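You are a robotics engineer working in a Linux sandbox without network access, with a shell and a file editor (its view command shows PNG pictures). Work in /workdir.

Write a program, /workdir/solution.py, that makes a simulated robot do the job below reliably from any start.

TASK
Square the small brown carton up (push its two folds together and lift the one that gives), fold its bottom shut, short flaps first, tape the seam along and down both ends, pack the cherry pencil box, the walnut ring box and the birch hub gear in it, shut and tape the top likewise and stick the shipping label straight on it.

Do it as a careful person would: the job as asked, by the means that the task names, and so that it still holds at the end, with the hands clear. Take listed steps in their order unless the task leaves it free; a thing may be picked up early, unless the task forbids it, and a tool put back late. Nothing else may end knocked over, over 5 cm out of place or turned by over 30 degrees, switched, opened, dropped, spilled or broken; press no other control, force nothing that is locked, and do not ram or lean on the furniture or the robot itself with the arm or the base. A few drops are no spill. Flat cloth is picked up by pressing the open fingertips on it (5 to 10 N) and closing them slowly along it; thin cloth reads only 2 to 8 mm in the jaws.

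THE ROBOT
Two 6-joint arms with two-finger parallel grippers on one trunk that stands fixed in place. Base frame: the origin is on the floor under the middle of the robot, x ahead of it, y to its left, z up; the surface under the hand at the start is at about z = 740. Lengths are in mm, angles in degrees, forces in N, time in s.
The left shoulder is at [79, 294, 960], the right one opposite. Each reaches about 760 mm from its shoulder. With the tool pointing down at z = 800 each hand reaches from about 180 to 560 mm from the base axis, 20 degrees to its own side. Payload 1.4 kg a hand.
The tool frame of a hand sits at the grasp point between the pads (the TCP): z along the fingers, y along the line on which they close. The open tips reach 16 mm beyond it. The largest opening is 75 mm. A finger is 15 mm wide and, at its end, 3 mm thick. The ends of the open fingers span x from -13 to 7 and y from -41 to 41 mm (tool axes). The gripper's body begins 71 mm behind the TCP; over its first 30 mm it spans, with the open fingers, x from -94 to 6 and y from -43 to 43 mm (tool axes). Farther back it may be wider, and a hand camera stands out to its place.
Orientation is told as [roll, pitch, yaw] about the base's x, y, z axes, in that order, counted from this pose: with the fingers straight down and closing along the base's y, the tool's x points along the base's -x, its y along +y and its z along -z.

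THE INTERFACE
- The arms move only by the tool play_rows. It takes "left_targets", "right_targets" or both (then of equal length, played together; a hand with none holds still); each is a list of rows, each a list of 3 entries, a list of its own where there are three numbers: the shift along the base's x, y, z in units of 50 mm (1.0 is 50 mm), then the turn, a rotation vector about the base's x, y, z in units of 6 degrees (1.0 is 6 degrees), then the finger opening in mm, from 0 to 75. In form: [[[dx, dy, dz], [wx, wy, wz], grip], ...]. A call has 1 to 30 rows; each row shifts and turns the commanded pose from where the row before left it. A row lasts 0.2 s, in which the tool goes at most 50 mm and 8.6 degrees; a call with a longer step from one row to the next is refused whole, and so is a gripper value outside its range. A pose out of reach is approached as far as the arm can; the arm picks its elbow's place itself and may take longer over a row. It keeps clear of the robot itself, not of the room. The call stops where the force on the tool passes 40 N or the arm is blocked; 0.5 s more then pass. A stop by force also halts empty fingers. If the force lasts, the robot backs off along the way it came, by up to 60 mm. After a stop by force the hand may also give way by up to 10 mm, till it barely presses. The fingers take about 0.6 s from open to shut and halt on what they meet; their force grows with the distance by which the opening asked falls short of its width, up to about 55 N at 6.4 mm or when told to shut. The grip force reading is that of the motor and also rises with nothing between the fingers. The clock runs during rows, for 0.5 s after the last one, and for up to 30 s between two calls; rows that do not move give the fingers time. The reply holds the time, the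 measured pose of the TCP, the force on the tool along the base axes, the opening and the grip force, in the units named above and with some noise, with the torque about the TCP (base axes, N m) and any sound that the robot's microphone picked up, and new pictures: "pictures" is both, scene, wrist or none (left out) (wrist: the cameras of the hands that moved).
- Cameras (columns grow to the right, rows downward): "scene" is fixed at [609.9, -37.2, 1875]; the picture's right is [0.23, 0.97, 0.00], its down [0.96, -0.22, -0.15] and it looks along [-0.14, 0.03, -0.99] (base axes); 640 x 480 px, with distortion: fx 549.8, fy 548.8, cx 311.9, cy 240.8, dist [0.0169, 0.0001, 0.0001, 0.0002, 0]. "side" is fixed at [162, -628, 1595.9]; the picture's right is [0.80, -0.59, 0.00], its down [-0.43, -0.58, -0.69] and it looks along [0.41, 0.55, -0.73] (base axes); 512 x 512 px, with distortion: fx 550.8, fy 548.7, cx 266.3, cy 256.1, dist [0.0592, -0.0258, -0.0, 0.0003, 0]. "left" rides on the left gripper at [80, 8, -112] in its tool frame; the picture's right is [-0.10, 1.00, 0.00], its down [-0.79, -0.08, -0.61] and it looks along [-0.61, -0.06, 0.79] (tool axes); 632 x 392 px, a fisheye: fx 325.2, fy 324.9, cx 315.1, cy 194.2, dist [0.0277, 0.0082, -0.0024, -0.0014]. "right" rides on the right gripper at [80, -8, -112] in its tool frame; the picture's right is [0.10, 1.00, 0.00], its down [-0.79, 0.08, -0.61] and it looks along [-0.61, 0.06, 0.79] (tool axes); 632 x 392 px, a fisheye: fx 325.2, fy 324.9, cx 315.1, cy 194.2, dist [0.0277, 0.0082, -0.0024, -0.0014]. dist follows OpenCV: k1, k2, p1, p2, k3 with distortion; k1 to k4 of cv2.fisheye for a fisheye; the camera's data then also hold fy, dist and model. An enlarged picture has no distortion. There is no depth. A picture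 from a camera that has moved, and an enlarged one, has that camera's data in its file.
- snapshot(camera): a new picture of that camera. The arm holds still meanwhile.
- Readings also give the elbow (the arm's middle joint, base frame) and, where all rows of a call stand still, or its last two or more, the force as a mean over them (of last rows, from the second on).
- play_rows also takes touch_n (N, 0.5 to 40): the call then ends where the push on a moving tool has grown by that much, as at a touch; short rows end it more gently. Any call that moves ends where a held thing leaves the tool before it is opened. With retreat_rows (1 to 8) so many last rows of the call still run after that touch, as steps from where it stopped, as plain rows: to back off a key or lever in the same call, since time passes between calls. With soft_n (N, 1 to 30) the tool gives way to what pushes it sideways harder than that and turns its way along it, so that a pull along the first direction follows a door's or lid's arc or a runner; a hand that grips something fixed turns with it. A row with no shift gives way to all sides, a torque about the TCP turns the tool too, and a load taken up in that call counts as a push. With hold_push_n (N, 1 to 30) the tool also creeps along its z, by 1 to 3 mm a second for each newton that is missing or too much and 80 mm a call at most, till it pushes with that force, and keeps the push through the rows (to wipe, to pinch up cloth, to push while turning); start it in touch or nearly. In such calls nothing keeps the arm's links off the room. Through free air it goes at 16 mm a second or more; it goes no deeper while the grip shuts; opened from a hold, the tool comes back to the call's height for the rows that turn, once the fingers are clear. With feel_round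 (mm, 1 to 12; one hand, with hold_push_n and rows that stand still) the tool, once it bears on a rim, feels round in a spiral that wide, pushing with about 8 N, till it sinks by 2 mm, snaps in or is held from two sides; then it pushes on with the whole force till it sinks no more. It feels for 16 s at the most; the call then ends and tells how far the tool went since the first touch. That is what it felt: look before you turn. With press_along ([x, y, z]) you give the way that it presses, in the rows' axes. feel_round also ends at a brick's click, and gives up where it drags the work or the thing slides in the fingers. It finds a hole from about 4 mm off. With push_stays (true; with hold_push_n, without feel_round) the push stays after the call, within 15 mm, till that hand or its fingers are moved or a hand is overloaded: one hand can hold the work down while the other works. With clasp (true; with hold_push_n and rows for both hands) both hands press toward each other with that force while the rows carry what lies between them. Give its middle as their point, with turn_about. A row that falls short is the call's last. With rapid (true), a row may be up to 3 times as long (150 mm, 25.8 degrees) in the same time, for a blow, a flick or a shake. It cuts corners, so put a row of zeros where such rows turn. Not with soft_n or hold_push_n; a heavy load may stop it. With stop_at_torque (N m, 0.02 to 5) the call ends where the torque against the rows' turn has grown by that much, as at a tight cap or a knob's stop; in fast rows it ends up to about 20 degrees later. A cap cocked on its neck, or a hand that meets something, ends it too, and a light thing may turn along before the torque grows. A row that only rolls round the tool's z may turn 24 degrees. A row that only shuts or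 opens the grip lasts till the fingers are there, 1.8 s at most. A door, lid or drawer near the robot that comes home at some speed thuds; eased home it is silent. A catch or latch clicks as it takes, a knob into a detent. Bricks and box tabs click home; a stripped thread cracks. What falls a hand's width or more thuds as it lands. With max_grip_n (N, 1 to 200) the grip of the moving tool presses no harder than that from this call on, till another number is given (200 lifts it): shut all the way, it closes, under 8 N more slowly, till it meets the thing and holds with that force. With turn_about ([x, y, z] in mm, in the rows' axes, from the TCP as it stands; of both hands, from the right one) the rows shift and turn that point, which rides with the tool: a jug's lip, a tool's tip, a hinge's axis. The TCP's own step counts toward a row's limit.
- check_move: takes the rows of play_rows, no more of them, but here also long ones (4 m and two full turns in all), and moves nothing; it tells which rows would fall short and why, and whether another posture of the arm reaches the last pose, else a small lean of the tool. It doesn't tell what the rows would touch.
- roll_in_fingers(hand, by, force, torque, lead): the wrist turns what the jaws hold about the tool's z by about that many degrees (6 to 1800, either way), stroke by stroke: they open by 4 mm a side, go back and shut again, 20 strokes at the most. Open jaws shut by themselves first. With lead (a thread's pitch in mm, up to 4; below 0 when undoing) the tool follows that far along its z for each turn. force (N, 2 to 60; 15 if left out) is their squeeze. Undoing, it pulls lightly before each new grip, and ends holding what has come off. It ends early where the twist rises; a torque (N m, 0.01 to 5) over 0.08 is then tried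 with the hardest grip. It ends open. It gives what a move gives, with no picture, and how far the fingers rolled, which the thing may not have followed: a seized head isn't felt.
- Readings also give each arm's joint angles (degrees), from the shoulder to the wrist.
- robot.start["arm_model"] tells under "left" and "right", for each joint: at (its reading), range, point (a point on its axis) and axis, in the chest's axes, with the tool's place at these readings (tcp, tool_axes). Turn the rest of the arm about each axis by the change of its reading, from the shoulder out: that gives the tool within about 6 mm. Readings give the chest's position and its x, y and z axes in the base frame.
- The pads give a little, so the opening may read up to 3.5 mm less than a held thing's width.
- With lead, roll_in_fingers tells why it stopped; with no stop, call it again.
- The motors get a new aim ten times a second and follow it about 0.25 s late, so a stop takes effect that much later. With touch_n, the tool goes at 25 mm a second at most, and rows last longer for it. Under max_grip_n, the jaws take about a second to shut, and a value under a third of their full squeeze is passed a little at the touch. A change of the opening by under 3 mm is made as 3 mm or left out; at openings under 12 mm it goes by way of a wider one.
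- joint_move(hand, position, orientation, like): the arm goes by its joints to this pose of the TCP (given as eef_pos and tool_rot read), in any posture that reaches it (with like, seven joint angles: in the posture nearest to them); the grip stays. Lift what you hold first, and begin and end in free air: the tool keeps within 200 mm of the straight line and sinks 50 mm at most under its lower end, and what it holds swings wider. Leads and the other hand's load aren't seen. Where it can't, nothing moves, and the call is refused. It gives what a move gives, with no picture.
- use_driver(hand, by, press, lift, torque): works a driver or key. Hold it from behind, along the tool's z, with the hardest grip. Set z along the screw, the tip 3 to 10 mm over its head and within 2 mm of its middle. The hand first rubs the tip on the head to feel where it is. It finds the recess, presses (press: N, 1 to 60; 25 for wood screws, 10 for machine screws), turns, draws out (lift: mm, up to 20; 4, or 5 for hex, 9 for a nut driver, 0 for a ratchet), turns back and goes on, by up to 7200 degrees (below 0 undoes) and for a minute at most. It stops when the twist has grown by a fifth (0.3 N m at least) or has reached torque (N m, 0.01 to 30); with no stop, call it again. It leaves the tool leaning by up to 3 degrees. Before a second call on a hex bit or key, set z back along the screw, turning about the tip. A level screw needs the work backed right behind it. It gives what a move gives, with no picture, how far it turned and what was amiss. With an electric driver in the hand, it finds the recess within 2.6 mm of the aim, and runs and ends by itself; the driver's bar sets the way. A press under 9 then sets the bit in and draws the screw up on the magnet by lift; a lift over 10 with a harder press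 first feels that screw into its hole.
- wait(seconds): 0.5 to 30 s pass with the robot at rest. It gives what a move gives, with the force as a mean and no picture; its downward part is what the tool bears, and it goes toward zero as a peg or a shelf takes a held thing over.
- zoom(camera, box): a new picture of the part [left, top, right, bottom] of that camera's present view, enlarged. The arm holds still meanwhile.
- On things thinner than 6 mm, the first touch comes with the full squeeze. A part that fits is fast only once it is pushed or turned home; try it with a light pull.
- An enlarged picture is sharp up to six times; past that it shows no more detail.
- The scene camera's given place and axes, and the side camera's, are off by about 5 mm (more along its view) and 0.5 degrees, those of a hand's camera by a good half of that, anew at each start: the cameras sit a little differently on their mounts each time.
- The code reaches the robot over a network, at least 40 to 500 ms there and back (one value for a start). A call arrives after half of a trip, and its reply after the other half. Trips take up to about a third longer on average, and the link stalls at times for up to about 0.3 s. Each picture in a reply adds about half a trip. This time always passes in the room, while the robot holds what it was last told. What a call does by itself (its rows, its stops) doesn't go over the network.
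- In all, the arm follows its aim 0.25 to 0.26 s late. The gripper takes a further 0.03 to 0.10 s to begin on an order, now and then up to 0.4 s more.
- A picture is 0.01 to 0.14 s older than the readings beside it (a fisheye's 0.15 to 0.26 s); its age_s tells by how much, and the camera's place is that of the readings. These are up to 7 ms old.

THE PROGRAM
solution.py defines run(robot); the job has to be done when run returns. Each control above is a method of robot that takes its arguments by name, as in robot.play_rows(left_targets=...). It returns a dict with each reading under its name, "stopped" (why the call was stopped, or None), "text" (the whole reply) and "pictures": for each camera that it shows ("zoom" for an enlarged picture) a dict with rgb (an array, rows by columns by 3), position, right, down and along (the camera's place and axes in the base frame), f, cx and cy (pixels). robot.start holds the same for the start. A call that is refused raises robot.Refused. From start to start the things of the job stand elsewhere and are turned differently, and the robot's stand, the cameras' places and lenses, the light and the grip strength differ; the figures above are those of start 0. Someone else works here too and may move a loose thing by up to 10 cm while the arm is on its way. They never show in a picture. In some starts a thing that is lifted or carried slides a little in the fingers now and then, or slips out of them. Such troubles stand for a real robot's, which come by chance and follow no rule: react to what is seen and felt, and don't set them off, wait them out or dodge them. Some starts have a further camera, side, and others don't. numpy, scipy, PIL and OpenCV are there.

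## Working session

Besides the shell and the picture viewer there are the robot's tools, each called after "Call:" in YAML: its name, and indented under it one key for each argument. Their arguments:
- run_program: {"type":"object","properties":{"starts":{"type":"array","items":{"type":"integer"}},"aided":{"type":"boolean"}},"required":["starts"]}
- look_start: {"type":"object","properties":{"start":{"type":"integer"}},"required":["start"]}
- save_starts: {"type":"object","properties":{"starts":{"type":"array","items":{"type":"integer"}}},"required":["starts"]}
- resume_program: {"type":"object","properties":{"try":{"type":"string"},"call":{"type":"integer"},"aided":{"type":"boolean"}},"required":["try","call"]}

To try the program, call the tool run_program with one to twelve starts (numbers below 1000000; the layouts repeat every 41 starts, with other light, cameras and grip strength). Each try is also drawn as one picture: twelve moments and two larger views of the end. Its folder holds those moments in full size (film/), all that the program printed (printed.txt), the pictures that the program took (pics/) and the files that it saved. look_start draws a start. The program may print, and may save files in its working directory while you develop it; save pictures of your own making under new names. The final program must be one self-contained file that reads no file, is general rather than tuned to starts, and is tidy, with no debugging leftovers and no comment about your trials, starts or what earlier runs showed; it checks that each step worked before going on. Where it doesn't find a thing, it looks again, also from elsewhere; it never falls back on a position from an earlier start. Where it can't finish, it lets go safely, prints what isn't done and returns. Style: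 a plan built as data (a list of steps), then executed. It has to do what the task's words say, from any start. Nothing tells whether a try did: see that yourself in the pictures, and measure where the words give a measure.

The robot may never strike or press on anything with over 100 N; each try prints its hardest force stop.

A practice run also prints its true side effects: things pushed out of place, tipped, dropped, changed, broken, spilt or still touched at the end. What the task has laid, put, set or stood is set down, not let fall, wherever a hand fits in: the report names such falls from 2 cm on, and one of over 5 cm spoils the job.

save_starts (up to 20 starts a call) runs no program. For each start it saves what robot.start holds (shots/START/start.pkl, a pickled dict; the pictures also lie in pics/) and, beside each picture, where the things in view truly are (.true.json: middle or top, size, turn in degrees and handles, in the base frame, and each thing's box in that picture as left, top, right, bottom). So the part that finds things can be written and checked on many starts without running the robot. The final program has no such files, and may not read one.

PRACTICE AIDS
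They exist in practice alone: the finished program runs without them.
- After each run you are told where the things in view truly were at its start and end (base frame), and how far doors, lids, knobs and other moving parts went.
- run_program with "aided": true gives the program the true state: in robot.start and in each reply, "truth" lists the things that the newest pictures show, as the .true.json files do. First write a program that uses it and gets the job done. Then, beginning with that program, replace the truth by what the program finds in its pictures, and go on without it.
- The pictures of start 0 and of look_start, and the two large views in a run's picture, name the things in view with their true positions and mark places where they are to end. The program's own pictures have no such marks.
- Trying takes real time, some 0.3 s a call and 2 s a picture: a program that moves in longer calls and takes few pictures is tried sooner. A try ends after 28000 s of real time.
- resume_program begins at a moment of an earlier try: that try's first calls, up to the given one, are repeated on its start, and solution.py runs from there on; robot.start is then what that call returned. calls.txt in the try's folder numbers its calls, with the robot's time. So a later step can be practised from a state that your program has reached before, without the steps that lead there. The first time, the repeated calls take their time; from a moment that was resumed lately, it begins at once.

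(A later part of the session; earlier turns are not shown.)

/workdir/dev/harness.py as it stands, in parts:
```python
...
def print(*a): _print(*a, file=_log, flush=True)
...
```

```bash
cd /workdir; cat src/c_view.py src/d_steps.py dev/harness.py dev/x.sh dev/dry.py dev/last.sh dev/core.py
```

```text
# ----------------------------------------------------------------------------- pictures

class View:
    """A picture and its camera."""

    def __init__(self, picture):
        self.rgb = np.asarray(picture['rgb'], np.float32)
        self.eye = np.array(picture['position'], float)
        self.axes = np.c_[picture['right'], picture['down'], picture['along']]
        self.f, self.centre = vec(picture['f'], picture.get('fy', picture['f'])), vec(picture['cx'], picture['cy'])
        self.fisheye = picture.get('model') == 'fisheye'
        self.dist = np.array(picture.get('dist', np.zeros(5)), float)
        self.size = vec(*self.rgb.shape[1::-1])
        self.hidden = np.zeros(self.rgb.shape[:2], np.uint8)
        self.images = {}

    def image(self, kind):
        if kind not in self.images:
            self.images[kind] = kind(self.rgb)
        return self.images[kind]

    def moved(self, shift, spin):
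        view = copy.copy(self)
        view.eye, view.axes = self.eye + shift, turn(spin) @ self.axes
        return view

    def bend(self, r):
        k = self.dist
        if self.fisheye:
            r = np.arctan(r)
            return r * (1 + r ** 2 * (k[0] + r ** 2 * (k[1] + r ** 2 * (k[2] + r ** 2 * k[3]))))
        return r * (1 + r ** 2 * k[0] + np.minimum(r, 1) ** 4 * k[1])

    def project(self, points):
        p = (points - self.eye) @ self.axes
        flat = p[..., :2] / np.maximum(p[..., 2:], 1e-3)
        r = norm(flat)[..., None] + 1e-9
        return self.centre + self.f * flat * self.bend(r) / r

    def rays(self, pixels):
        bent = (pixels - self.centre) / self.f
        table = tan(np.linspace(0, 80, 400))
        r = norm(bent)[..., None] + 1e-9
        flat = bent * np.interp(r, self.bend(table), table) / r
        return unit(np.concatenate([flat, np.ones_like(r)], -1)) @ self.axes.T

    def on_level(self, pixels, z):
        rays = self.rays(pixels)
        return self.eye + rays * (z - self.eye[2]) / rays[..., 2:]

    def hide(self, points):
        """Marks the part of the picture that these points span as hidden by the robot."""
        if ((points - self.eye) @ self.axes[:, 2] > 5).all():
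            hull = cv2.convexHull(np.clip(self.project(points), -5000, 5000).astype(np.int32))
            cv2.fillConvexPoly(self.hidden, hull, 1)
            cv2.polylines(self.hidden, [hull], True, 1, 7)

    def hide_balls(self, balls):
        ring = np.array([heading(a) for a in range(0, 360, 30)]) @ self.axes.T
        for ball in balls:
            self.hide(ball[:3] + ball[3] * ring)

    def shows(self, pixels, border=4):
        inside = ((pixels > border) & (pixels < self.size - border)).all(-1)
        return inside & (sample(self.hidden, pixels) == 0)


def gripper_hulls(opening):
    """Corner points of both fingers and of the gripper's body, in tool axes."""
    finger = np.array([(x, y + opening / 2, z) for z, xs, ys in ((16, (-10, 4), (0, 3)), (-15, (-22, 5), (0, 13)),
                                                                 (-55, (-60, 7), (0, 28)), (-71, (-60, 7), (0, 28)))
                       for x in xs for y in ys])
    body = np.array([(x, y, z) for x in (-60, 8) for y in (-46, -15, 15, 46) for z in (-66, -110)], float)
    return finger, finger * (1, -1, 1), body


def sample(image, pixels):
    flat = pixels.reshape(-1, 2)
    values = ndimage.map_coordinates(image, flat.T[::-1], order=1, mode='nearest')
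    return values.reshape(pixels.shape[:-1])


def warmth(rgb):
    """How brown each pixel is: about 0 for the grey table and the robot, 1 for card and wood."""
    rgb = cv2.GaussianBlur(rgb, (0, 0), 0.7)
    tint = (rgb[..., 0] - rgb[..., 2]) / (rgb.sum(-1) + 25)
    grey = np.percentile(tint[rgb.sum(-1) > 120], 15)
    return np.clip((tint - grey - 0.03) / 0.16, 0, 1)


def outline(view, blocks, others=(), step=7):
    """Points on the blocks' outline against the background: block, local place, pixel, outward direction."""
    which, local, pixels, outward = [], [], [], []
    for i, block in enumerate(blocks):
        eye = (view.eye - block.c) @ block.axes / block.half
        for k, a, b in itertools.product(range(3), (-1, 1), (-1, 1)):
            if (a * eye[k - 1] > 1) == (b * eye[k - 2] > 1):
                continue
            n = int(min(2 * block.half[k] * view.f[0] / norm(view.eye - block.c) / step, 30))
            if n == 0:
                continue
            edge = np.roll(np.c_[np.linspace(-1, 1, n + 2)[1:-1], np.full(n, b), np.full(n, a)], k, 1)
            px = view.project(block.points(edge))
            across = unit(view.project(block.points(edge) + block.axes[:, k]) - px + 1e-12) @ [[0, 1], [-1, 0]]
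            inner = view.project(block.points(edge * np.roll([1, 0.99, 0.99], k)))
            across *= np.sign(((px - inner) * across).sum(-1, keepdims=True))
            which, local, pixels, outward = which + [i] * n, local + [edge], pixels + [px], outward + [across]
    if not which:
        return np.zeros(0, int), np.zeros((0, 3)), np.zeros((0, 2)), np.zeros((0, 2))
    which, local, pixels, outward = np.array(which), np.vstack(local), np.vstack(pixels), np.vstack(outward)
    free = view.shows(pixels)
    for reach in (1.5, 4):
        rays = view.rays(pixels + reach * outward)
        for block in (*blocks, *others):
            free &= np.isinf(block.depth(view.eye, rays))
    return which[free], local[free], pixels[free], outward[free]


def located(blocks, which, local):
    c, half, axes = (np.array([getattr(b, name) for b in blocks])[which] for name in ('c', 'half', 'axes'))
    return c + (axes @ (local * half)[..., None])[..., 0]


def edges_near(image, pixels, outward, reach):
    """For each point, how far outward the image steps down most, and by how much."""
    steps = np.arange(-reach - 3, reach + 3.1, 0.5)
    profile = sample(image, pixels[:, None] + steps[:, None] * outward[:, None])
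    drop = ndimage.correlate1d(profile, np.r_[1, 2, 3, 3, 3, 2, 0, -2, -3, -3, -3, -2, -1] / 14, mode='nearest')
    best = np.clip((drop * (1 - 0.4 * (steps / (reach + 3)) ** 2)).argmax(1), 1, len(steps) - 2)
    before, peak, after = (drop[np.arange(len(best)), best + k] for k in (-1, 0, 1))
    return steps[best] + 0.5 * np.clip((after - before) / (4 * peak - 2 * before - 2 * after + 1e-6), -1, 1), peak


def search(view, model, guesses, reach, kind=warmth, others=(), step=8):
    """The best of the guesses, each shifted over the table (its first two numbers), and how well it does."""
    line = np.arange(-(reach // step), reach // step + 1) * step
    shifts = np.array([(x, y, 0) for x in line for y in line], float)
    bare, best = copy.copy(view), (-1, guesses[0])
    bare.hidden = np.zeros_like(view.hidden)
    for guess in guesses:
        blocks = model(guess)
        which, local, _, outward = outline(bare, blocks, others, step=12)
        points, across = located(blocks, which, local) + shifts[:, None], 0.8 * step * outward @ view.axes[:, :2].T
        inner, outer = view.project(points - across), view.project(points + across)
        shown = view.shows(inner) & view.shows(outer)
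        drop = sample(view.image(kind), inner) - sample(view.image(kind), outer)
        score = (np.where(shown, drop, 0.3).sum(1) / (len(which) + 5))
        if score.max() > best[0]:
            best = score.max(), np.r_[guess[:2] + shifts[score.argmax(), :2], guess[2:]]
    return best[::-1]


def fit(views, model, guess, spread, sway, kind=warmth, others=(), reaches=(14, 9, 5, 3, 2)):
    """Moves a model's outline onto the edges in the views, whose cameras may move as sway allows.

    The unknowns are counted in standard deviations. Returns them, their covariance, and for each view
    how many points of the outline it shows and how many of those lie on an edge."""
    n = len(guess)

    def scene(s):
        moves = (sway @ s[n:]).reshape(-1, 6)
        return model(guess + spread * s[:n]), [view.moved(move[:3], move[3:]) for view, move in zip(views, moves)]

    def shifts(s):
        blocks, moved = scene(s)
        return np.concatenate([((view.project(located(blocks, *m[:2])) - m[2]) * m[3]).sum(-1)
                               for view, m in zip(moved, marks)])

    s = np.zeros(n + sway.shape[1])
    for reach in reaches:
        blocks, moved = scene(s)
        marks = [outline(view, blocks, others) for view in moved]
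        found = [edges_near(view.image(kind), m[2], m[3], reach) for view, m in zip(views, marks)]
        offset, strength = (np.concatenate(f) for f in zip(*found))
        J = np.stack([shifts(s + d) / 0.01 for d in 0.01 * np.eye(len(s))], -1)
        step = np.zeros(len(s))
        for scale in np.geomspace(reach, max(1, reach / 5), 6):
            weight = np.clip(2.5 * strength - 0.4, 0, 1) / (1 + ((J @ step - offset) / scale) ** 2) ** 2 / 6
            H = J.T @ (weight[:, None] * J) + np.eye(len(s))
            step = np.linalg.solve(H, J.T @ (weight * offset) - s)
        s = s + step
    on_edge = np.split((strength > 0.25) & (np.abs(J @ step - offset) < 2.5), np.cumsum([len(m[0]) for m in marks])[:-1])
    return s, np.linalg.inv(H), np.array([(len(e), e.sum()) for e in on_edge])


class Eyes:
    """Takes pictures, finds things in them, and learns on the way how the cameras and the arms are off."""

    PART = {'scene': slice(0, 6), LEFT: slice(6, 27), RIGHT: slice(27, 48)}

    def __init__(self, rig):
        self.rig, self.scene_error = rig, np.zeros(6)
        self.doubt = np.diag(np.r_[4, 4, 7, 0.4, 0.4, 0.4, Arm.DOUBT, Arm.DOUBT] ** 2)
        self.scene = View(rig.robot.start['pictures']['scene'])

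    @property
    def error(self):
        return np.r_[self.scene_error, self.rig.left.error, self.rig.right.error]

    def forget(self, hand):
        """The passing joint offsets do not outlast a long move."""
        passing = self.PART[hand].start + np.arange(6, 12)
        self.doubt[passing], self.doubt[:, passing] = 0, 0
        self.doubt[passing, passing] = Arm.DOUBT[6:12] ** 2
        self.rig.arms[hand].believe(self.rig.arms[hand].error * (np.arange(21) // 6 != 1))

    def look(self, camera='scene', around=None, size=None):
        """A new view; that of the scene camera may be enlarged to show so many millimetres around a point."""
        if around is None:
            view = View(self.rig.call('snapshot', camera=camera)['pictures'][camera])
        else:
            whole = self.scene
            half = min(size / 2 * whole.f[0] / norm(around - whole.eye), whole.size[1] / 2) * whole.size / whole.size[1]
            middle = np.clip(whole.project(around), half, whole.size - half)
            box = [int(v) for v in (*(middle - half), *(middle + half))]
            view = View(self.rig.call('zoom', camera=camera, box=box)['pictures']['zoom'])

        def placement(error):
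            if camera == 'scene':
                return view.eye + error[:3], turn(error[3:6]) @ view.axes
            arm, error = self.rig.arms[camera], error[self.PART[camera]]
            (tcp, R), (read_tcp, read_R) = arm.pose(error=error), arm.reading
            return tcp + R @ read_R.T @ (view.eye - read_tcp), R @ turn(error[18:]) @ read_R.T @ view.axes

        eye, axes = placement(self.error)
        nudged = [placement(self.error + d) for d in 0.01 * np.eye(48)]
        view.response = np.array([np.r_[e - eye, turn_of(a @ axes.T)] for e, a in nudged]).T / 0.01
        view.eye, view.axes, view.error = eye, axes, self.error
        for hand, arm in self.rig.arms.items():
            tcp, R = arm.pose()
            if hand == camera:
                for hull in gripper_hulls(arm.width):
                    view.hide(tcp + hull @ R.T)
            else:
                view.hide_balls(arm_balls(hand, arm.angles(), arm.width) + (0, 0, 0, 4))
            if arm.cargo is not None:
                view.hide_balls(placed(arm.cargo, tcp, R))
        return view

    def updated(self, view):
        move = view.response @ (self.error - view.error)
        return view.moved(move[:3], move[3:])

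    def locate(self, views, model, guess, spread, learn=True, least=0.55, **options):
        """The model's numbers that fit the views, or None where they do not show it."""
        guess, spread, n = np.array(guess, float), np.array(spread, float), len(guess)
        root = np.linalg.cholesky(self.doubt + 1e-9 * np.eye(48))
        U, S, Vt = np.linalg.svd(np.vstack([view.response for view in views]) @ root, full_matrices=False)
        s, covariance, counts = fit([self.updated(view) for view in views], model, guess, spread, U * S, **options)
        shown, on_edge = counts.T
        self.last = s, covariance, counts
        if on_edge.sum() < max(12, least * shown.sum()):
            return None
        if learn and (on_edge >= (least - 0.1) * shown).all() and norm(s[n:]) < 3 + len(s[n:]) ** 0.5:
            basis = root @ Vt.T
            error = self.error + basis @ s[n:]
            self.doubt -= basis @ (np.eye(len(S)) - covariance[n:, n:]) @ basis.T
            self.scene_error = error[:6]
            for hand, arm in self.rig.arms.items():
                arm.believe(error[self.PART[hand]])
        return guess + spread * s[:n]

# ----------------------------------------------------------------------------- the carton

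LENGTH, WIDTH, FLAP, STEP = 220.0, 150.0, 76.0, 4.0     # the short flaps hinge a STEP below the long ones


class Box:
    """The standing carton: the middle of its rim, and the heading from its left end to its right."""

    def __init__(self, c, yaw):
        self.c, self.yaw = np.asarray(c, float), yaw
        self.u, self.w = heading(yaw), heading(yaw + 90)

    def at(self, along, across, up=0):
        return self.c + along * self.u + across * self.w + up * Z


def both(*poses):
    return {hand: [pose[hand] for pose in poses] for hand in poses[0]}


def on_flap(hinge, inward, angle, radius, R, force, grip=0):
    """The fingertips on the outside of a flap that is folded by this angle."""
    along, outside = sin(angle) * inward + cos(angle) * Z, sin(angle) * Z - cos(angle) * inward
    thick = 2 + np.abs(outside @ R) @ vec(7.5, 3, 0)
    return At(hinge + radius * along + thick * outside, R, grip, -force * outside)


def on_short_flap(box, hand, angle, force=0, radius=None):
    inward = SIDE[hand] * box.u
    lean = np.interp(angle, (0, 60, 90, 120, 150), (25, 35, 35, 28, 15))
    if hand == LEFT:
        across, tilt = 0, np.interp(angle, (0, 45, 120), (20, 12, 4))
    else:
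        across, tilt = np.interp(angle, (45, 90), (0, -15)), np.interp(angle, (0, 45, 90), (28, 18, 10))
    return on_flap(box.at(0, across, -STEP) - LENGTH / 2 * inward, inward, angle,
                   radius or np.interp(angle, (30, 90), (68, 62)),
                   aim(tan(lean) * inward + tan(tilt) * box.w - Z, -inward), force)


def on_near_flap(box, angle, force=0, radius=68):
    R = aim(tan(np.interp(angle, (0, 90), (25, 35))) * box.w - tan(35) * box.u - Z, -box.w)
    return on_flap(box.at(0, -WIDTH / 2 - 2), box.w, angle, radius, R, force)


def pinching_far_flap(box, angle=0, back=0, grip=None, moment=0):
    along = cos(angle) * Z - sin(angle) * box.w
    R = aim(tan(60) * box.u - along, -along)
    return At(box.at(-83, WIDTH / 2 + 1.5) + 48 * along - back * R[:, 2], R, grip, -4 * moment * Z, moment * box.u)


def braced(path, hold):
    """The right hand's path, while the left, which holds the carton as given, pushes back."""
    level = vec(1, 1, 0)
    return {RIGHT: path, LEFT: [At(hold.p, hold.R, None, hold.push[:3] - at.push[:3] * level,
                                   hold.push[3:] - np.cross(at.p - hold.p, at.push[:3]) * Z / 1000) for at in path]}


def pinching_short_flap(box, hand, angle=0, back=0, grip=None, force=0):
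    inward = SIDE[hand] * box.u
    along = cos(angle) * Z + sin(angle) * inward
    R = aim(tan(33) * box.w - along, -box.w)
    return At(box.at(0, 12, -STEP) - (LENGTH / 2 + 1.5) * inward + 46 * along - back * R[:, 2], R, grip, -force * Z)


def on_far_flap(box, angle, force=0, along=-45, grip=36):
    """The left hand's farther finger on the far long flap; at the end the nearer one is on the near flap."""
    at = on_flap(box.at(along, WIDTH / 2 + 2), -box.w, angle, np.interp(angle, (40, 90), (66, 57)),
                 aim(tan(35) * box.u - Z, -box.u), force, grip)
    at.p = at.p - (grip / 2 + 1.5) * box.w
    return at
# ---- dev harness
import pickle, json, traceback, sys
np.set_printoptions(precision=1, suppress=True, linewidth=220)
_log = open('log.txt', 'a') if __name__ == '<run_path>' else None
_print = print
def print(*a): _print(*a, file=_log, flush=True)
def dproject(c, P):
    d = P - c['position']; return np.stack([c['cx'] + c['f'] * (d @ c['right']) / (d @ c['along']), c['cy'] + c['f'] * (d @ c['down']) / (d @ c['along'])], -1)
def _enc(o):
    if type(o).__module__ in ('<run_path>', '__main__', __name__) and hasattr(o, '__dict__') and not callable(o): return ('__obj__', type(o).__name__, _enc(o.__dict__))
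    if isinstance(o, dict): return {k: _enc(v) for k, v in o.items()}
    if isinstance(o, list): return [_enc(v) for v in o]
    return o
def _dec(o):
    if isinstance(o, tuple) and len(o) == 3 and isinstance(o[0], str) and o[0] == '__obj__':
        x = object.__new__(globals()[o[1]]); x.__dict__.update(_dec(o[2])); return x
    if isinstance(o, dict): return {k: _dec(v) for k, v in o.items()}
    if isinstance(o, list): return [_dec(v) for v in o]
    return o
class DevRig(Rig):
    def __init__(s, robot, resume=None):
        if resume: robot.start['pictures'] = pickle.load(open(f'/workdir/shots/{resume[0].split("start")[1]}/start.pkl', 'rb'))['pictures']
        Rig.__init__(s, robot); s.n = 0; s.mem = {}; s.states = {}
        if resume:
            st = pickle.load(open(f'/workdir/runs/{resume[0]}/states.pkl', 'rb')); s.states = {k: v for k, v in st.items() if k <= resume[1]}
            d = _dec(pickle.loads(st[resume[1]])); s.arms, s.mem, s.n = d['arms'], d['mem'], resume[1]; s.left, s.right = s.arms[LEFT], s.arms[RIGHT]; s.dcams = st[-1]; s.eyes.scene_error, s.eyes.doubt = d['eyes']
        else: s.dcams = s.states[-1] = {k: {**robot.start['pictures'][k], 'rgb': robot.start['pictures'][k]['rgb'].shape} for k in ('scene', 'side') if k in robot.start['pictures']}
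    def keep(s):
        s.states[s.n] = pickle.dumps(_enc(dict(arms=s.arms, mem=s.mem, eyes=(s.eyes.scene_error, s.eyes.doubt)))); pickle.dump(s.states, open('states.pkl', 'wb'))
    def call(s, control, **a):
        r = Rig.call(s, control, **a); s.n += 1
        if control == 'play_rows':
            x = [l for l in r['text'].splitlines() if not l.startswith(('clock', 'left_', 'right_', 'chest')) and 'joints allow' not in l and 'picture' not in l]
            if x or r['stopped']: print(f'   [{s.n}] >>', x, r['stopped'])
        s.keep(); return r
    def show(s, tag='', hands=HANDS):
        t = f"[{s.n}] {tag} t={s.reply.get('clock')}"
        for h in hands:
            a = s.arms[h]; t += f"\n    {h[0]} p={a.now.p} e={a.now.p-a.goal.p} er={turn_of(a.now.R@a.goal.R.T)} F={a.force} w={a.width} q={np.round(a.q).astype(int)}"
        print(t); s.keep()
    def dsave(s, name, p):
        cv2.imwrite(f'v{s.n:03d}_{name}.png', p['rgb'][:, :, ::-1])
        pickle.dump(dict(cam={k: v for k, v in p.items() if k != 'rgb'}, truth=s.reply.get('truth'), arms=_enc(s.arms)), open(f'v{s.n:03d}_{name}.pkl', 'wb'))
    def dlook(s, cam, P, size, name):
        if cam in HANDS: s.dsave(name, s.call('snapshot', camera=cam)['pictures'][cam]); return
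        c = s.dcams[cam]; u = dproject(c, np.asarray(P, float)); h, w = c['rgb'][:2]
        k = size / 2 * c['f'] / norm(P - np.array(c['position'])); kx = k * w / h
        s.dsave(name, s.call('zoom', camera=cam, box=[int(b) for b in (max(0, u[0] - kx), max(0, u[1] - k), min(w, u[0] + kx), min(h, u[1] + k))])['pictures']['zoom'])
    def truth(s):
        t = s.reply.get('truth') or []
        if isinstance(t, dict): t = t['things']
        return {x['name'].replace('small brown carton ', ''): x for x in t}
    def carton(s):
        T = s.truth(); o = ''
        if 'small brown carton' in T:
            x = T['small brown carton']; o += f"C {x['centre']} yaw {x['yaw']} tilt {x['tilt']} "
        o += ' '.join(f"{''.join(w[0] for w in k.split())}={x['now']:.0f}" for k, x in sorted(T.items(), key=lambda kv: kv[0].split()[1:]+kv[0].split()[:1]) if 'now' in x)
        print('   ', o)
    def box(s, default=None):
        """true pose of the standing carton"""
        if 'DRY' in globals(): return default
        s.call('snapshot', camera='scene'); T = s.truth(); x = T['small brown carton']; f = np.array(x['centre']); up = f[2] > 830
        th = next((T[k]['now'] if k != 'back wall' else 180 - T[k]['now']) for k in ('left wall', 'right wall', 'back wall') if k in T)
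        c = f + 76.5 * heading(x['yaw'] + (th if up else -th)); c[2] += 50.5; yaw = wrap(x['yaw'] + 70, 180) - 70; print('    box', c, yaw, th); return Box(c, yaw)
    def sketch(s, views, blocks, name, others=()):
        for k, v in enumerate(views):
            v = s.eyes.updated(v); im = np.ascontiguousarray(v.rgb[:, :, ::-1].astype(np.uint8))
            for p in outline(v, blocks, others)[2]: cv2.circle(im, tuple(int(round(c * 8)) for c in p), 9, (0, 255, 0), -1, cv2.LINE_AA, 3)
            cv2.imwrite(f'v{s.n:03d}_{name}{k}.png', im)
def run(robot):
    try: exp(robot)
    except Exception: print(traceback.format_exc()[-700:])
#!/bin/bash
cd /workdir; cat src/[a-z]_*.py dev/harness.py dev/e.py > solution.py; python3 -m py_compile solution.py
import sys,os,pickle,builtins
os.makedirs('/tmp/dry',exist_ok=True); os.chdir('/tmp/dry')
G={'__name__':'dry'}; exec(compile(open('/workdir/solution.py').read(),'solution.py','exec'),G); globals().update({k:v for k,v in G.items() if k not in('print','__name__')})
G['print']=lambda *a: None; G['DRY']=True
class Fake:
    start=pickle.load(open(f'/workdir/shots/{sys.argv[1] if len(sys.argv)>1 else 22}/start.pkl','rb')); Refused=RuntimeError
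def play(s,paths,pictures='none',**kw):
    o=f"line {[f.lineno for f in traceback.extract_stack() if f.name=='exp'][-1]-L0}: "; B={}
    for h in HANDS:
        a=s.arms[h]; path=paths.get(h,[a.goal]); q=np.array([a.joints(at) for at in path]); B[h]=arm_balls(h,q,path[-1].grip)
        if h in paths:
            m=np.minimum(q-LIMITS[:,0],LIMITS[:,1]-q).min(0); o+=f"{h[0]} n={len(q)} lee={m.min():.0f}(J{m.argmin()+1}) trunk={gap_to_trunk(B[h]).min():.0f} table={(B[h][...,2]-B[h][...,3]).min()-740:.0f} dq={np.abs(np.diff(np.vstack([a.q,q]),axis=0)).max():.0f} | "
            for at in path: a.sent=a.command(at)
            a.reading=forward(h,a.q-a.error[:6]-a.error[6:12]-a.give)[:2]; a.width=a.grip
    print(o+f"arms={gap_between(B[LEFT],B[RIGHT]).min():.0f}"); return {'stopped':None,'text':''}
D=G['DevRig']; D.play=play; D.dlook=lambda *a:None; D.carton=lambda *a:None; D.keep=lambda s:None
L0=G['exp'].__code__.co_firstlineno-1
G['exp'](Fake())
#!/bin/bash
# print the newest run's output and build a montage of its saved pictures
cd /workdir; rm -f dev/t.png; d=$(ls -d runs/* | sort | tail -1); echo $d; cut -c1-260 $d/log.txt | tail -${3:-80}
ls $d/v*.png >/dev/null 2>&1 && python3 dev/mont.py dev/t.png ${1:-3} ${2:-1.0} $d/v*.png
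import glob as _g, pickle, sys
for _f in sorted(_g.glob('/workdir/src/[a-z]_*.py')): exec(compile(open(_f).read(),_f,'exec'))
np.set_printoptions(precision=1,suppress=True,linewidth=220)
def draw(view,blocks,others=(),scale=1,col=(0,255,0),im=None):
    if im is None: im=cv2.resize(view.rgb[:,:,::-1].astype(np.uint8),None,fx=scale,fy=scale,interpolation=cv2.INTER_CUBIC)
    for p in outline(view,blocks,others)[2]: cv2.circle(im,tuple(int(round(((v+.5)*scale-.5)*8)) for v in p),8,col,-1,cv2.LINE_AA,3)
    return im
def montage(ims,cols,fn='/workdir/dev/t.png'):
    h=max(i.shape[0] for i in ims); w=max(i.shape[1] for i in ims); M=np.zeros((h*((len(ims)+cols-1)//cols),w*cols,3),np.uint8)
    for k,i in enumerate(ims): M[k//cols*h:k//cols*h+i.shape[0],k%cols*w:k%cols*w+i.shape[1]]=i
    cv2.imwrite(fn,M)
```

```bash
cd /workdir; for r in 023 026 029 039 040 044; do echo "=== $r"; d=$(ls -d runs/${r}_*|head -1); awk '/^def exp/{f=1} f' $d/solution.py; done
```

```text
=== 023
def exp(robot):
    b = DevRig(robot); L,R_=b.left,b.right; O=0*Z
    C=vec(445,52,740); U=heading(-90); V=np.cross(Z,U)
    def P(u,v,z): return C+u*U+v*V+z*Z
    def see(n,c=None): b.dlook('scene',P(50,0,80) if c is None else c,520,n); b.carton()
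    Rl=turn(-22*V)@tool(0); Rr=lambda t: turn(np.interp(t,[28,70,90],[0,5,20])*V)@tool(0)
    b.glide(left=At(P(-122,0,90),Rl,0),right=At(P(280,0,90),Rr(0),0))
    b.move(left=At(P(-122,0,15)),right=At(P(280,0,15)))
    b.move(8,left=At(P(-122,0,-5)),right=At(P(280,0,-8))); b.show('table')
    zr=R_.p[2]-740
    b.move(8,left=At(L.p,push=-24*Z+10*U),right=At(P(252,0,zr+4)))
    b.move(rows=4,right=At(P(250,0,zr+4),push=-14*U))
    b.move(rows=4,right=At(push=-22*U)); b.show('pushed')
    C=C-14*U
    def arc(t): return P(116+150*cos(t),0,1+150*sin(t)-np.interp(t,[10,60],[0,18]))
    b.move(rows=4,right=At(arc(9)))
    b.move(right=[At(arc(t),Rr(t),0,-np.interp(t,[10,16,25,35,60,75],[22,20,14,10,4,2])*U) for t in (11,13,16,20,25,30,35,40,45,50,55,60,65,70,75,80,84)]); b.show('up'); see('up')
    b.move(right=[At(arc(t),Rr(t),0,O) for t in (70,55,40,25)]+[At(arc(20)+40*U)]+[At(arc(20)+40*U+150*Z)])
    b.move(rows=3,left=At(push=O)); b.move(left=At(P(-130,0,120))); see('rest'); b.show('rest')
    t=b.truth(); C=vec(*t['small brown carton']['centre'][:2],740); yaw=t['small brown carton']['yaw']; th=t['left wall']['now']
    b.mem.update(C=C,yaw=yaw,th=th); b.keep()
=== 026
def exp(robot):
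    b = DevRig(robot,('023_start22',13)); L,R_=b.left,b.right; O=0*Z
    C,yaw,th=b.mem['C'],b.mem['yaw'],b.mem['th']; ug=95; gam=30; C2=vec(410,0,740); yaw2=-75
    def see(n,c): b.dlook('scene',c,520,n); b.carton()
    def pose(ph,t,dz=0,g=None,back=0,be=0):
        U=heading(yaw+t*(yaw2-yaw)); V=np.cross(Z,U); a=5+150*sin(th); Q=turn(-U*ph)
        H0=C+ug*heading(yaw)-50.5*heading(yaw+90)+a*Z; H1=C2+(ug-75*cos(th))*heading(yaw2)+a/2*heading(yaw2+90)
        H=H0+t*(H1-H0); H[2]=740+(Q@(-177*V+a*Z))[2]
        d=turn(-U*(ph+be))@V; R=aim(cos(gam)*d+sin(gam)*U,-U)
        return At(H-52*(Q@V)+dz*Z-back*d,R,g)
    b.glide(left=pose(0,0,70,55,25,38),right=At(vec(300,-400,950),tool(-20,20),0))
    b.move(left=[pose(0,0,-8,55,25,38)]); b.show('pre',[LEFT])
    b.move(10,left=pose(0,0,-4,55,-8,38)); b.show('in',[LEFT]); b.dlook(LEFT,0,0,'in')
    b.move(rows=5,left=pose(0,0,15,0,-4,38)); b.show('shut',[LEFT]); see('shut',C+60*Z)
    b.move(20,left=[pose(38,0.1,25),pose(60,.6,25),pose(90,1,25)]); b.show('90',[LEFT]); see('90',C2+100*Z)
    b.move(8,left=pose(90,1,-3)); b.show('down',[LEFT]); see('down',C2+100*Z)
    b.move(rows=3,left=At(grip=30)); b.move(left=At(L.goal.p-70*L.goal.R[:,2])); b.glide(left=At(vec(350,280,950),tool(0,20),40)); see('free',C2+100*Z)
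    b.dlook('side',C2+100*Z,520,'s')
=== 029
def exp(robot):
    b = DevRig(robot,('026_start22',28)); L,R_=b.left,b.right; O=0*Z
    M0=vec(410,-1,866); M1=vec(410,0,866)
    def see(n,c=M1): b.dlook('scene',c,520,n); b.carton()
    def pose(th,extra=0,dz=0,t=1):
        D=heading(-63.7+t*(-70+63.7)); N=np.cross(Z,D); M=M0+t*(M1-M0); d=np.sqrt(220**2+150**2+66000*cos(th))/2+2+extra; o={}
        for h in HANDS:
            n=SIDE[h]*D; f=cos(52)*N-sin(52)*Z
            o[h]=At(M-n*(d+3)+30*f+dz*Z,aim(cos(17)*f+sin(17)*n,-sin(52)*N-cos(52)*Z),0)
        return o
    def seq(*ps): return {h:[p[h] for p in ps] for h in HANDS}
    b.glide(**pose(28,45,60,0))
    b.move(**pose(28,25,0,0)); b.move(10,**pose(28,5,0,0)); b.show('at'); see('at')
    b.move(8,**seq(pose(45,t=.2),pose(60,t=.4),pose(90))); b.show('90'); see('90')
    b.move(8,**pose(130)); b.show('130'); see('130')
    b.move(10,**pose(55)); b.show('rel'); see('rel')
    b.move(10,**pose(148)); b.show('148'); see('148')
    b.move(10,**pose(65)); b.show('rel'); see('rel')
=== 039
def exp(robot):
    b = DevRig(robot,('029_start22',42)); L,R_=b.left,b.right
    def see(n): b.dlook('scene',vec(420,10,913),480,n); b.carton()
    def st(n): 
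        b.show(n)
        if 'DRY' not in globals(): b.call('snapshot',camera='scene'); b.carton()
    B=Box(vec(412,0,917),-106); P=pinching_short_flap
    b.move(**{h:At(b.arms[h].goal.p-SIDE[h]*vec(35,90)[int(h==RIGHT)]*heading(-70)+170*Z) for h in HANDS})
    b.glide(left=P(B,LEFT,0,55,50)); b.move(15,left=P(B,LEFT)); b.move(rows=4,left=At(grip=0))
    b.move(8,4,left=[P(B,LEFT,a,force=2) for a in (10,25,40,54)]); b.show('bent'); see('bent')
    b.move(8,6,left=[P(B,LEFT,a,force=1) for a in (40,27,12)])
    B2=Box(vec(420,15,917),-72)
    b.move(15,4,left=P(B2,LEFT,12)); b.move(rows=3,left=At(grip=30)); b.move(left=P(B2,LEFT,12,50)); b.glide(left=on_short_flap(B2,LEFT,-45,0,130))
    B=b.box(B2); b.carton()
    b.glide(right=P(B,RIGHT,0,55,50)); b.move(15,right=P(B,RIGHT)); b.move(rows=4,right=At(grip=0))
    b.move(8,4,right=[P(B,RIGHT,a,force=2) for a in (10,25,40,54)]); b.show('bent'); see('bent')
    b.move(8,6,right=[P(B,RIGHT,a,force=1) for a in (40,27)]);  b.move(rows=3,right=At(grip=30)); b.move(right=P(B,RIGHT,27,50)); b.glide(right=on_short_flap(B,RIGHT,-10,0,110))
    B=b.box(B); b.mem['B']=B; b.carton()
    sh=lambda a,f=0,r=None:{LEFT:on_short_flap(B,LEFT,a,f,r),RIGHT:on_short_flap(B,RIGHT,min(a,92),f,r)}
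    b.move(15,**both(sh(-5,0,75),sh(12))); 
    b.move(8,**both(*[sh(a,f) for a,f in ((25,.5),(38,2.5),(50,4.2),(65,4.2),(80,4),(92,4))])); st('92')
    b.move(8,**both(*[sh(a,f) for a,f in ((110,4),(130,4),(148,4))])); 
    b.move(10,**both(*[sh(a,f) for a,f in ((130,3),(110,2.5),(92,2.5))])); b.move(15,left=[on_short_flap(B,LEFT,60),on_short_flap(B,LEFT,25,0,130)]); see('rel')
    B=b.box(B); b.mem['B']=B
    b.glide(left=pinching(B,LEFT,0,65,50)); b.move(15,left=pinching(B,LEFT)); b.move(rows=4,left=At(grip=0)); b.show('pinch')
    b.move(8,4,left=[pinching(B,LEFT,a,force=4) for a in (10,20,30)]); b.show('30'); see('30')
    b.move(8,4,left=[pinching(B,LEFT,a,force=4) for a in (45,60,70)]); b.show('70'); see('70')
=== 040
def exp(robot):
    b = DevRig(robot,('039_start22',58)); L,R_=b.left,b.right
    def see(n): b.dlook('scene',vec(420,10,913),480,n); b.carton()
    def st(n): 
        b.show(n)
        if 'DRY' not in globals(): b.call('snapshot',camera='scene'); b.carton()
    B=Box(vec(424.8,45.2,916.5),-69); P=pinching_short_flap
    b.move(8,6,right=[P(B,RIGHT,a,force=1) for a in (40,27,22)]);  b.move(rows=3,right=At(grip=30)); st('open'); b.move(20,right=P(B,RIGHT,22,85)); see('back')
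    b.move(right=on_short_flap(B,RIGHT,-5,0,125)); 
    B=b.box(B); b.mem['B']=B; b.carton()
    sh=lambda a,f=0,r=None:{LEFT:on_short_flap(B,LEFT,a,f,r),RIGHT:on_short_flap(B,RIGHT,min(a,92),f,r)}
    b.move(15,**both(sh(-5,0,75),sh(12))); 
    b.move(8,**both(*[sh(a,f) for a,f in ((25,.5),(38,2.5),(50,4.2),(65,4.2),(80,4),(92,4))])); st('92')
    b.move(8,**both(*[sh(a,f) for a,f in ((110,4),(130,4),(148,4))])); 
    b.move(10,**both(*[sh(a,f) for a,f in ((130,3),(110,2.5),(92,2.5))])); b.move(15,left=[on_short_flap(B,LEFT,60),on_short_flap(B,LEFT,25,0,130)]); see('rel')
    B=b.box(B); b.mem['B']=B
    b.glide(left=pinching(B,LEFT,0,65,50)); b.move(15,left=pinching(B,LEFT)); b.move(rows=4,left=At(grip=0)); b.show('pinch')
    b.move(8,4,left=[pinching(B,LEFT,a,force=4) for a in (10,20,30)]); b.show('30'); see('30')
    b.move(8,4,left=[pinching(B,LEFT,a,force=4) for a in (45,60,70)]); b.show('70'); see('70')
=== 044
def exp(robot):
    b = DevRig(robot,('040_start22',73)); L,R_=b.left,b.right
    def see(n,cam='scene'): b.show(n); b.dlook(cam,vec(420,30,913),420,n); b.carton()
    def wr(n,h=LEFT): b.show(n,[h]); b.dlook(h,None,0,n); b.carton()
    B=Box(vec(409.5,46,916.5),-66); P=pinching_far_flap
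    p=P(B,-5,60,50); b.glide(left=[At(p.p+60*Z,p.R,50)]); b.move(left=p); b.move(15,left=P(B,-5)); b.move(rows=4,left=At(grip=0)); wr('pinch')
    b.move(8,4,left=[P(B,a,moment=m) for a,m in ((8,.12),(20,.2),(32,.25),(44,.3))]); see('44'); hold=L.goal
    g=R_.goal; b.move(10,right=At(g.p+12*Z,push=0*Z));  b.move(right=At(g.p+100*Z+20*B.u))
    n=on_near_flap(B,-15,0,120); b.move(right=[n,on_near_flap(B,-12,0,70)]); 
    b.move(8,**braced([on_near_flap(B,a,f) for a,f in ((0,1),(12,3),(25,5),(45,6))],hold)); see('45'); see('45s','side')
    b.move(8,**braced([on_near_flap(B,a,f) for a,f in ((60,6),(75,6),(92,8))],hold)); see('92')
```

```bash
cd /workdir; cat dev/e.py; cat shots/22/pics/*scene.true.json | python3 -c "
import json,sys
d=json.load(sys.stdin)
d=d['things'] if isinstance(d,dict) else d
for x in d: print(x)
"; ls shots/22 shots/22/pics; cat dev/cal1.py
```

```text
def exp(robot):
    b = DevRig(robot); T=b.truth(); 
    if 'DRY' in globals(): C=vec(445,0,740)
    else:
        x=T['small brown carton']; C=np.array(x['centre'])+75*heading(x['yaw'])
    PARK={h:inverse(h,vec(300,450*SIDE[h],1060),tool(35*SIDE[h],25)) for h in HANDS}
    blocks=[Block((750,0,900),(400,1200,700)),Block((400,0,770),(700,1400,110)),Block((400,800,900),(900,400,700))]
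    rs=np.random.default_rng(int(C[0])); data=[]
    for h in HANDS: b.travel(h,PARK[h])
    if 'DRY' not in globals(): b.call('snapshot',camera='scene'); data.append(('scene',b.reply['pictures']['scene'],b.truth()))
    for h in HANDS:
        q=rs.uniform(LIMITS[:,0]+8,LIMITS[:,1]-8,(400000,6)); q[:,0]=rs.uniform(-10,65,len(q)); q[:,1]=rs.uniform(-20,65,len(q))
        p,R,_,_=forward(h,q); eye=p+R@vec(80,8*SIDE[h],-112); al=R@vec(-.61,0,.79); d=C-eye
        ok=((unit(d)*al).sum(-1)>cos(14))&(norm(d)>260)&(norm(d)<520)&(d[:,2]<-0.55*norm(d))&(R[:,2,2]<0.1); q=q[ok]; q=q[b.gap(h,q,75,blocks)>25][:400]
        pick=[0]
        for k in range(15): pick.append(np.min([norm(q-q[i]) for i in pick],0).argmax())
        q=list(q[pick]); 
        while q:
            e=q.pop(int(np.argmin([norm(x-b.arms[h].q) for x in q])))
            try: b.travel(h,e,blocks)
            except Fault as f: print(f); continue
            if 'DRY' in globals(): continue
            r=b.reply; pic=b.call('snapshot',camera=h)['pictures'][h]; a=b.arms[h]
            data.append((h,pic,dict(q=r[h+'_joint angles'],tcp=a.tcp,R=a.R,goal=e,lag=a.lag)))
        b.travel(h,PARK[h],blocks)
    pickle.dump(data,open('cal.pkl','wb'))
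{'name': 'small brown carton', 'centre': [445.0, 52.0, 742.0], 'size': [220.0, 101.0, 4.0], 'yaw': -90.0, 'tilt': 0, 'foot_top_z': [740.0, 743.0]}
{'name': 'cherry pencil box', 'centre': [417.0, 385.0, 757.0], 'size': [150.0, 48.0, 34.0], 'yaw': -13.0, 'tilt': 0, 'foot_top_z': [740.0, 774.0], 'box': [160, 207, 211, 284]}
{'name': 'small brown carton inside', 'top': [400.0, 52.0, 818.0], 'size': [208.0, 138.0], 'yaw': -90.0}
{'name': 'walnut ring box', 'centre': [461.0, 268.0, 760.0], 'size': [52.0, 52.0, 40.0], 'yaw': 17.0, 'tilt': 0, 'foot_top_z': [740.0, 780.0], 'box': [229, 214, 260, 247]}
{'name': 'birch hub gear', 'centre': [591.0, 228.0, 754.0], 'size': [55.0, 55.0, 28.0], 'yaw': -50.0, 'tilt': 0, 'foot_top_z': [740.0, 768.0], 'box': [259, 162, 285, 188]}
{'name': 'shipping label', 'centre': [590.0, -333.0, 815.0], 'size': [76.0, 114.0, 0.0], 'yaw': -90.0, 'tilt': 0, 'foot_top_z': [814.0, 816.0], 'box': [529, 162, 569, 220]}
{'name': 'small brown carton back bottom flap', 'centre': [356.0, -98.0, 751.0], 'handles': [[326.0, -133.0, 751.0]], 'moves': 'turns', 'axis': [0.0, -1.0, 0.0], 'pivot': [394.0, -98.0, 751.0], 'now': 0.0, 'shut_open': [90.0, 0.0], 'box': [363, 275, 415, 318]}
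{'name': 'small brown carton right bottom flap', 'centre': [360.0, -133.0, 744.0], 'handles': [[330.0, -109.0, 744.0]], 'moves': 'turns', 'axis': [0.0, 1.0, -0.03], 'pivot': [398.0, -133.0, 744.0], 'now': -0.0, 'shut_open': [90.0, 0.0]}
{'name': 'small brown carton front bottom flap', 'centre': [356.0, 52.0, 742.0], 'handles': [[326.0, 88.0, 742.0]], 'moves': 'turns', 'axis': [0.0, 1.0, 0.0], 'pivot': [394.0, 52.0, 742.0], 'now': 0.0, 'shut_open': [90.0, 0.0], 'box': [290, 275, 394, 316]}
{'name': 'small brown carton back wall', 'centre': [445.0, -98.0, 751.0], 'moves': 'turns', 'axis': [-1.0, 0.0, 0.0], 'pivot': [445.0, -208.0, 749.0], 'now': 178.0, 'shut_open': [90.0, 0.0], 'box': [364, 227, 475, 278]}
{'name': 'small brown carton left bottom flap', 'centre': [360.0, 87.0, 748.0], 'handles': [[330.0, 63.0, 749.0]], 'moves': 'turns', 'axis': [0.0, -1.0, 0.03], 'pivot': [398.0, 87.0, 748.0], 'now': 0.0, 'shut_open': [90.0, 0.0], 'box': [290, 266, 363, 310]}
{'name': 'small brown carton right wall', 'centre': [445.0, -133.0, 744.0], 'moves': 'turns', 'axis': [-1.0, 0.0, 0.0], 'pivot': [445.0, -58.0, 743.0], 'now': 2.0, 'shut_open': [90.0, 0.0]}
{'name': 'small brown carton left wall', 'centre': [445.0, 87.0, 748.0], 'moves': 'turns', 'axis': [-1.0, 0.0, 0.0], 'pivot': [445.0, 12.0, 749.0], 'now': 2.0, 'shut_open': [90.0, 0.0], 'box': [292, 222, 368, 273]}
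{'name': 'small brown carton back top flap', 'centre': [534.0, -98.0, 751.0], 'handles': [[564.0, -98.0, 751.0]], 'moves': 'turns', 'axis': [0.0, 1.0, 0.0], 'pivot': [496.0, -98.0, 751.0], 'now': 0.0, 'shut_open': [90.0, 0.0], 'box': [370, 193, 475, 237]}
{'name': 'small brown carton right top flap', 'centre': [530.0, -133.0, 744.0], 'handles': [[560.0, -133.0, 744.0]], 'moves': 'turns', 'axis': [0.0, -1.0, 0.03], 'pivot': [492.0, -133.0, 744.0], 'now': -0.0, 'shut_open': [90.0, 0.0]}
{'name': 'small brown carton front top flap', 'centre': [534.0, 52.0, 742.0], 'handles': [[564.0, 52.0, 742.0]], 'moves': 'turns', 'axis': [0.0, -1.0, 0.0], 'pivot': [496.0, 52.0, 742.0], 'now': 0.0, 'shut_open': [90.0, 0.0], 'box': [303, 187, 373, 228]}
shots/22:
pics
start.pkl

shots/22/pics:
000_left.json
000_left.png
000_left.true.json
000_right.json
000_right.png
000_right.true.json
000_scene.json
000_scene.png
000_scene.true.json
000_side.json
000_side.png
000_side.true.json
exec(open('/workdir/dev/core.py').read())
out={}; ims=[]
for st in (22,36,39,21):
    data=pickle.load(open(f'/workdir/runs/045_start{st}/cal.pkl','rb')); T=data[0][2]
    x=T['small brown carton']; yaw=x['yaw']; C=np.array(x['centre'])+75*heading(yaw)
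    blocks=[Block((C[0],C[1],745.5),(370,253,7),turn(yaw*Z)@turn(-0.8*Y))]+[lying(*T[k]['centre'][:2],T[k]['yaw'],T[k]['size']) for k in ('cherry pencil box','walnut ring box') if k in T]
    out[st]=[]
    for h,pic,d in data[1:]:
        v=View(pic); q=inverse(h,d['tcp'],d['R']); [v.hide(d['tcp']+p@d['R'].T) for p in gripper_hulls(75)]; W=warmth(v.rgb)
        sc=lambda y:[(v.moved(y[:3],y[3:]),W,blocks,())]
        y,cov,good=fit(sc,np.zeros(6),[12,12,12,4,4,4],(30,20,14,9,5,3,2))
        out[st].append((h,q,y,cov,good,v.eye,d))
        if 0: print(h[0],q.round(),y,np.sqrt(np.diag(cov)),round(good,2),(np.array(d['q'])[[0,1,3,4,5,6]]).round())
        if st==22 and len(out[st])%4==0: im=draw(v,blocks,col=(0,0,255)); im[v.hidden>0,0]=160; ims.append(draw(v.moved(y[:3],y[3:]),blocks,im=im))
pickle.dump(out,open('/workdir/dev/cal1.pkl','wb')); montage(ims[:6],3)
```

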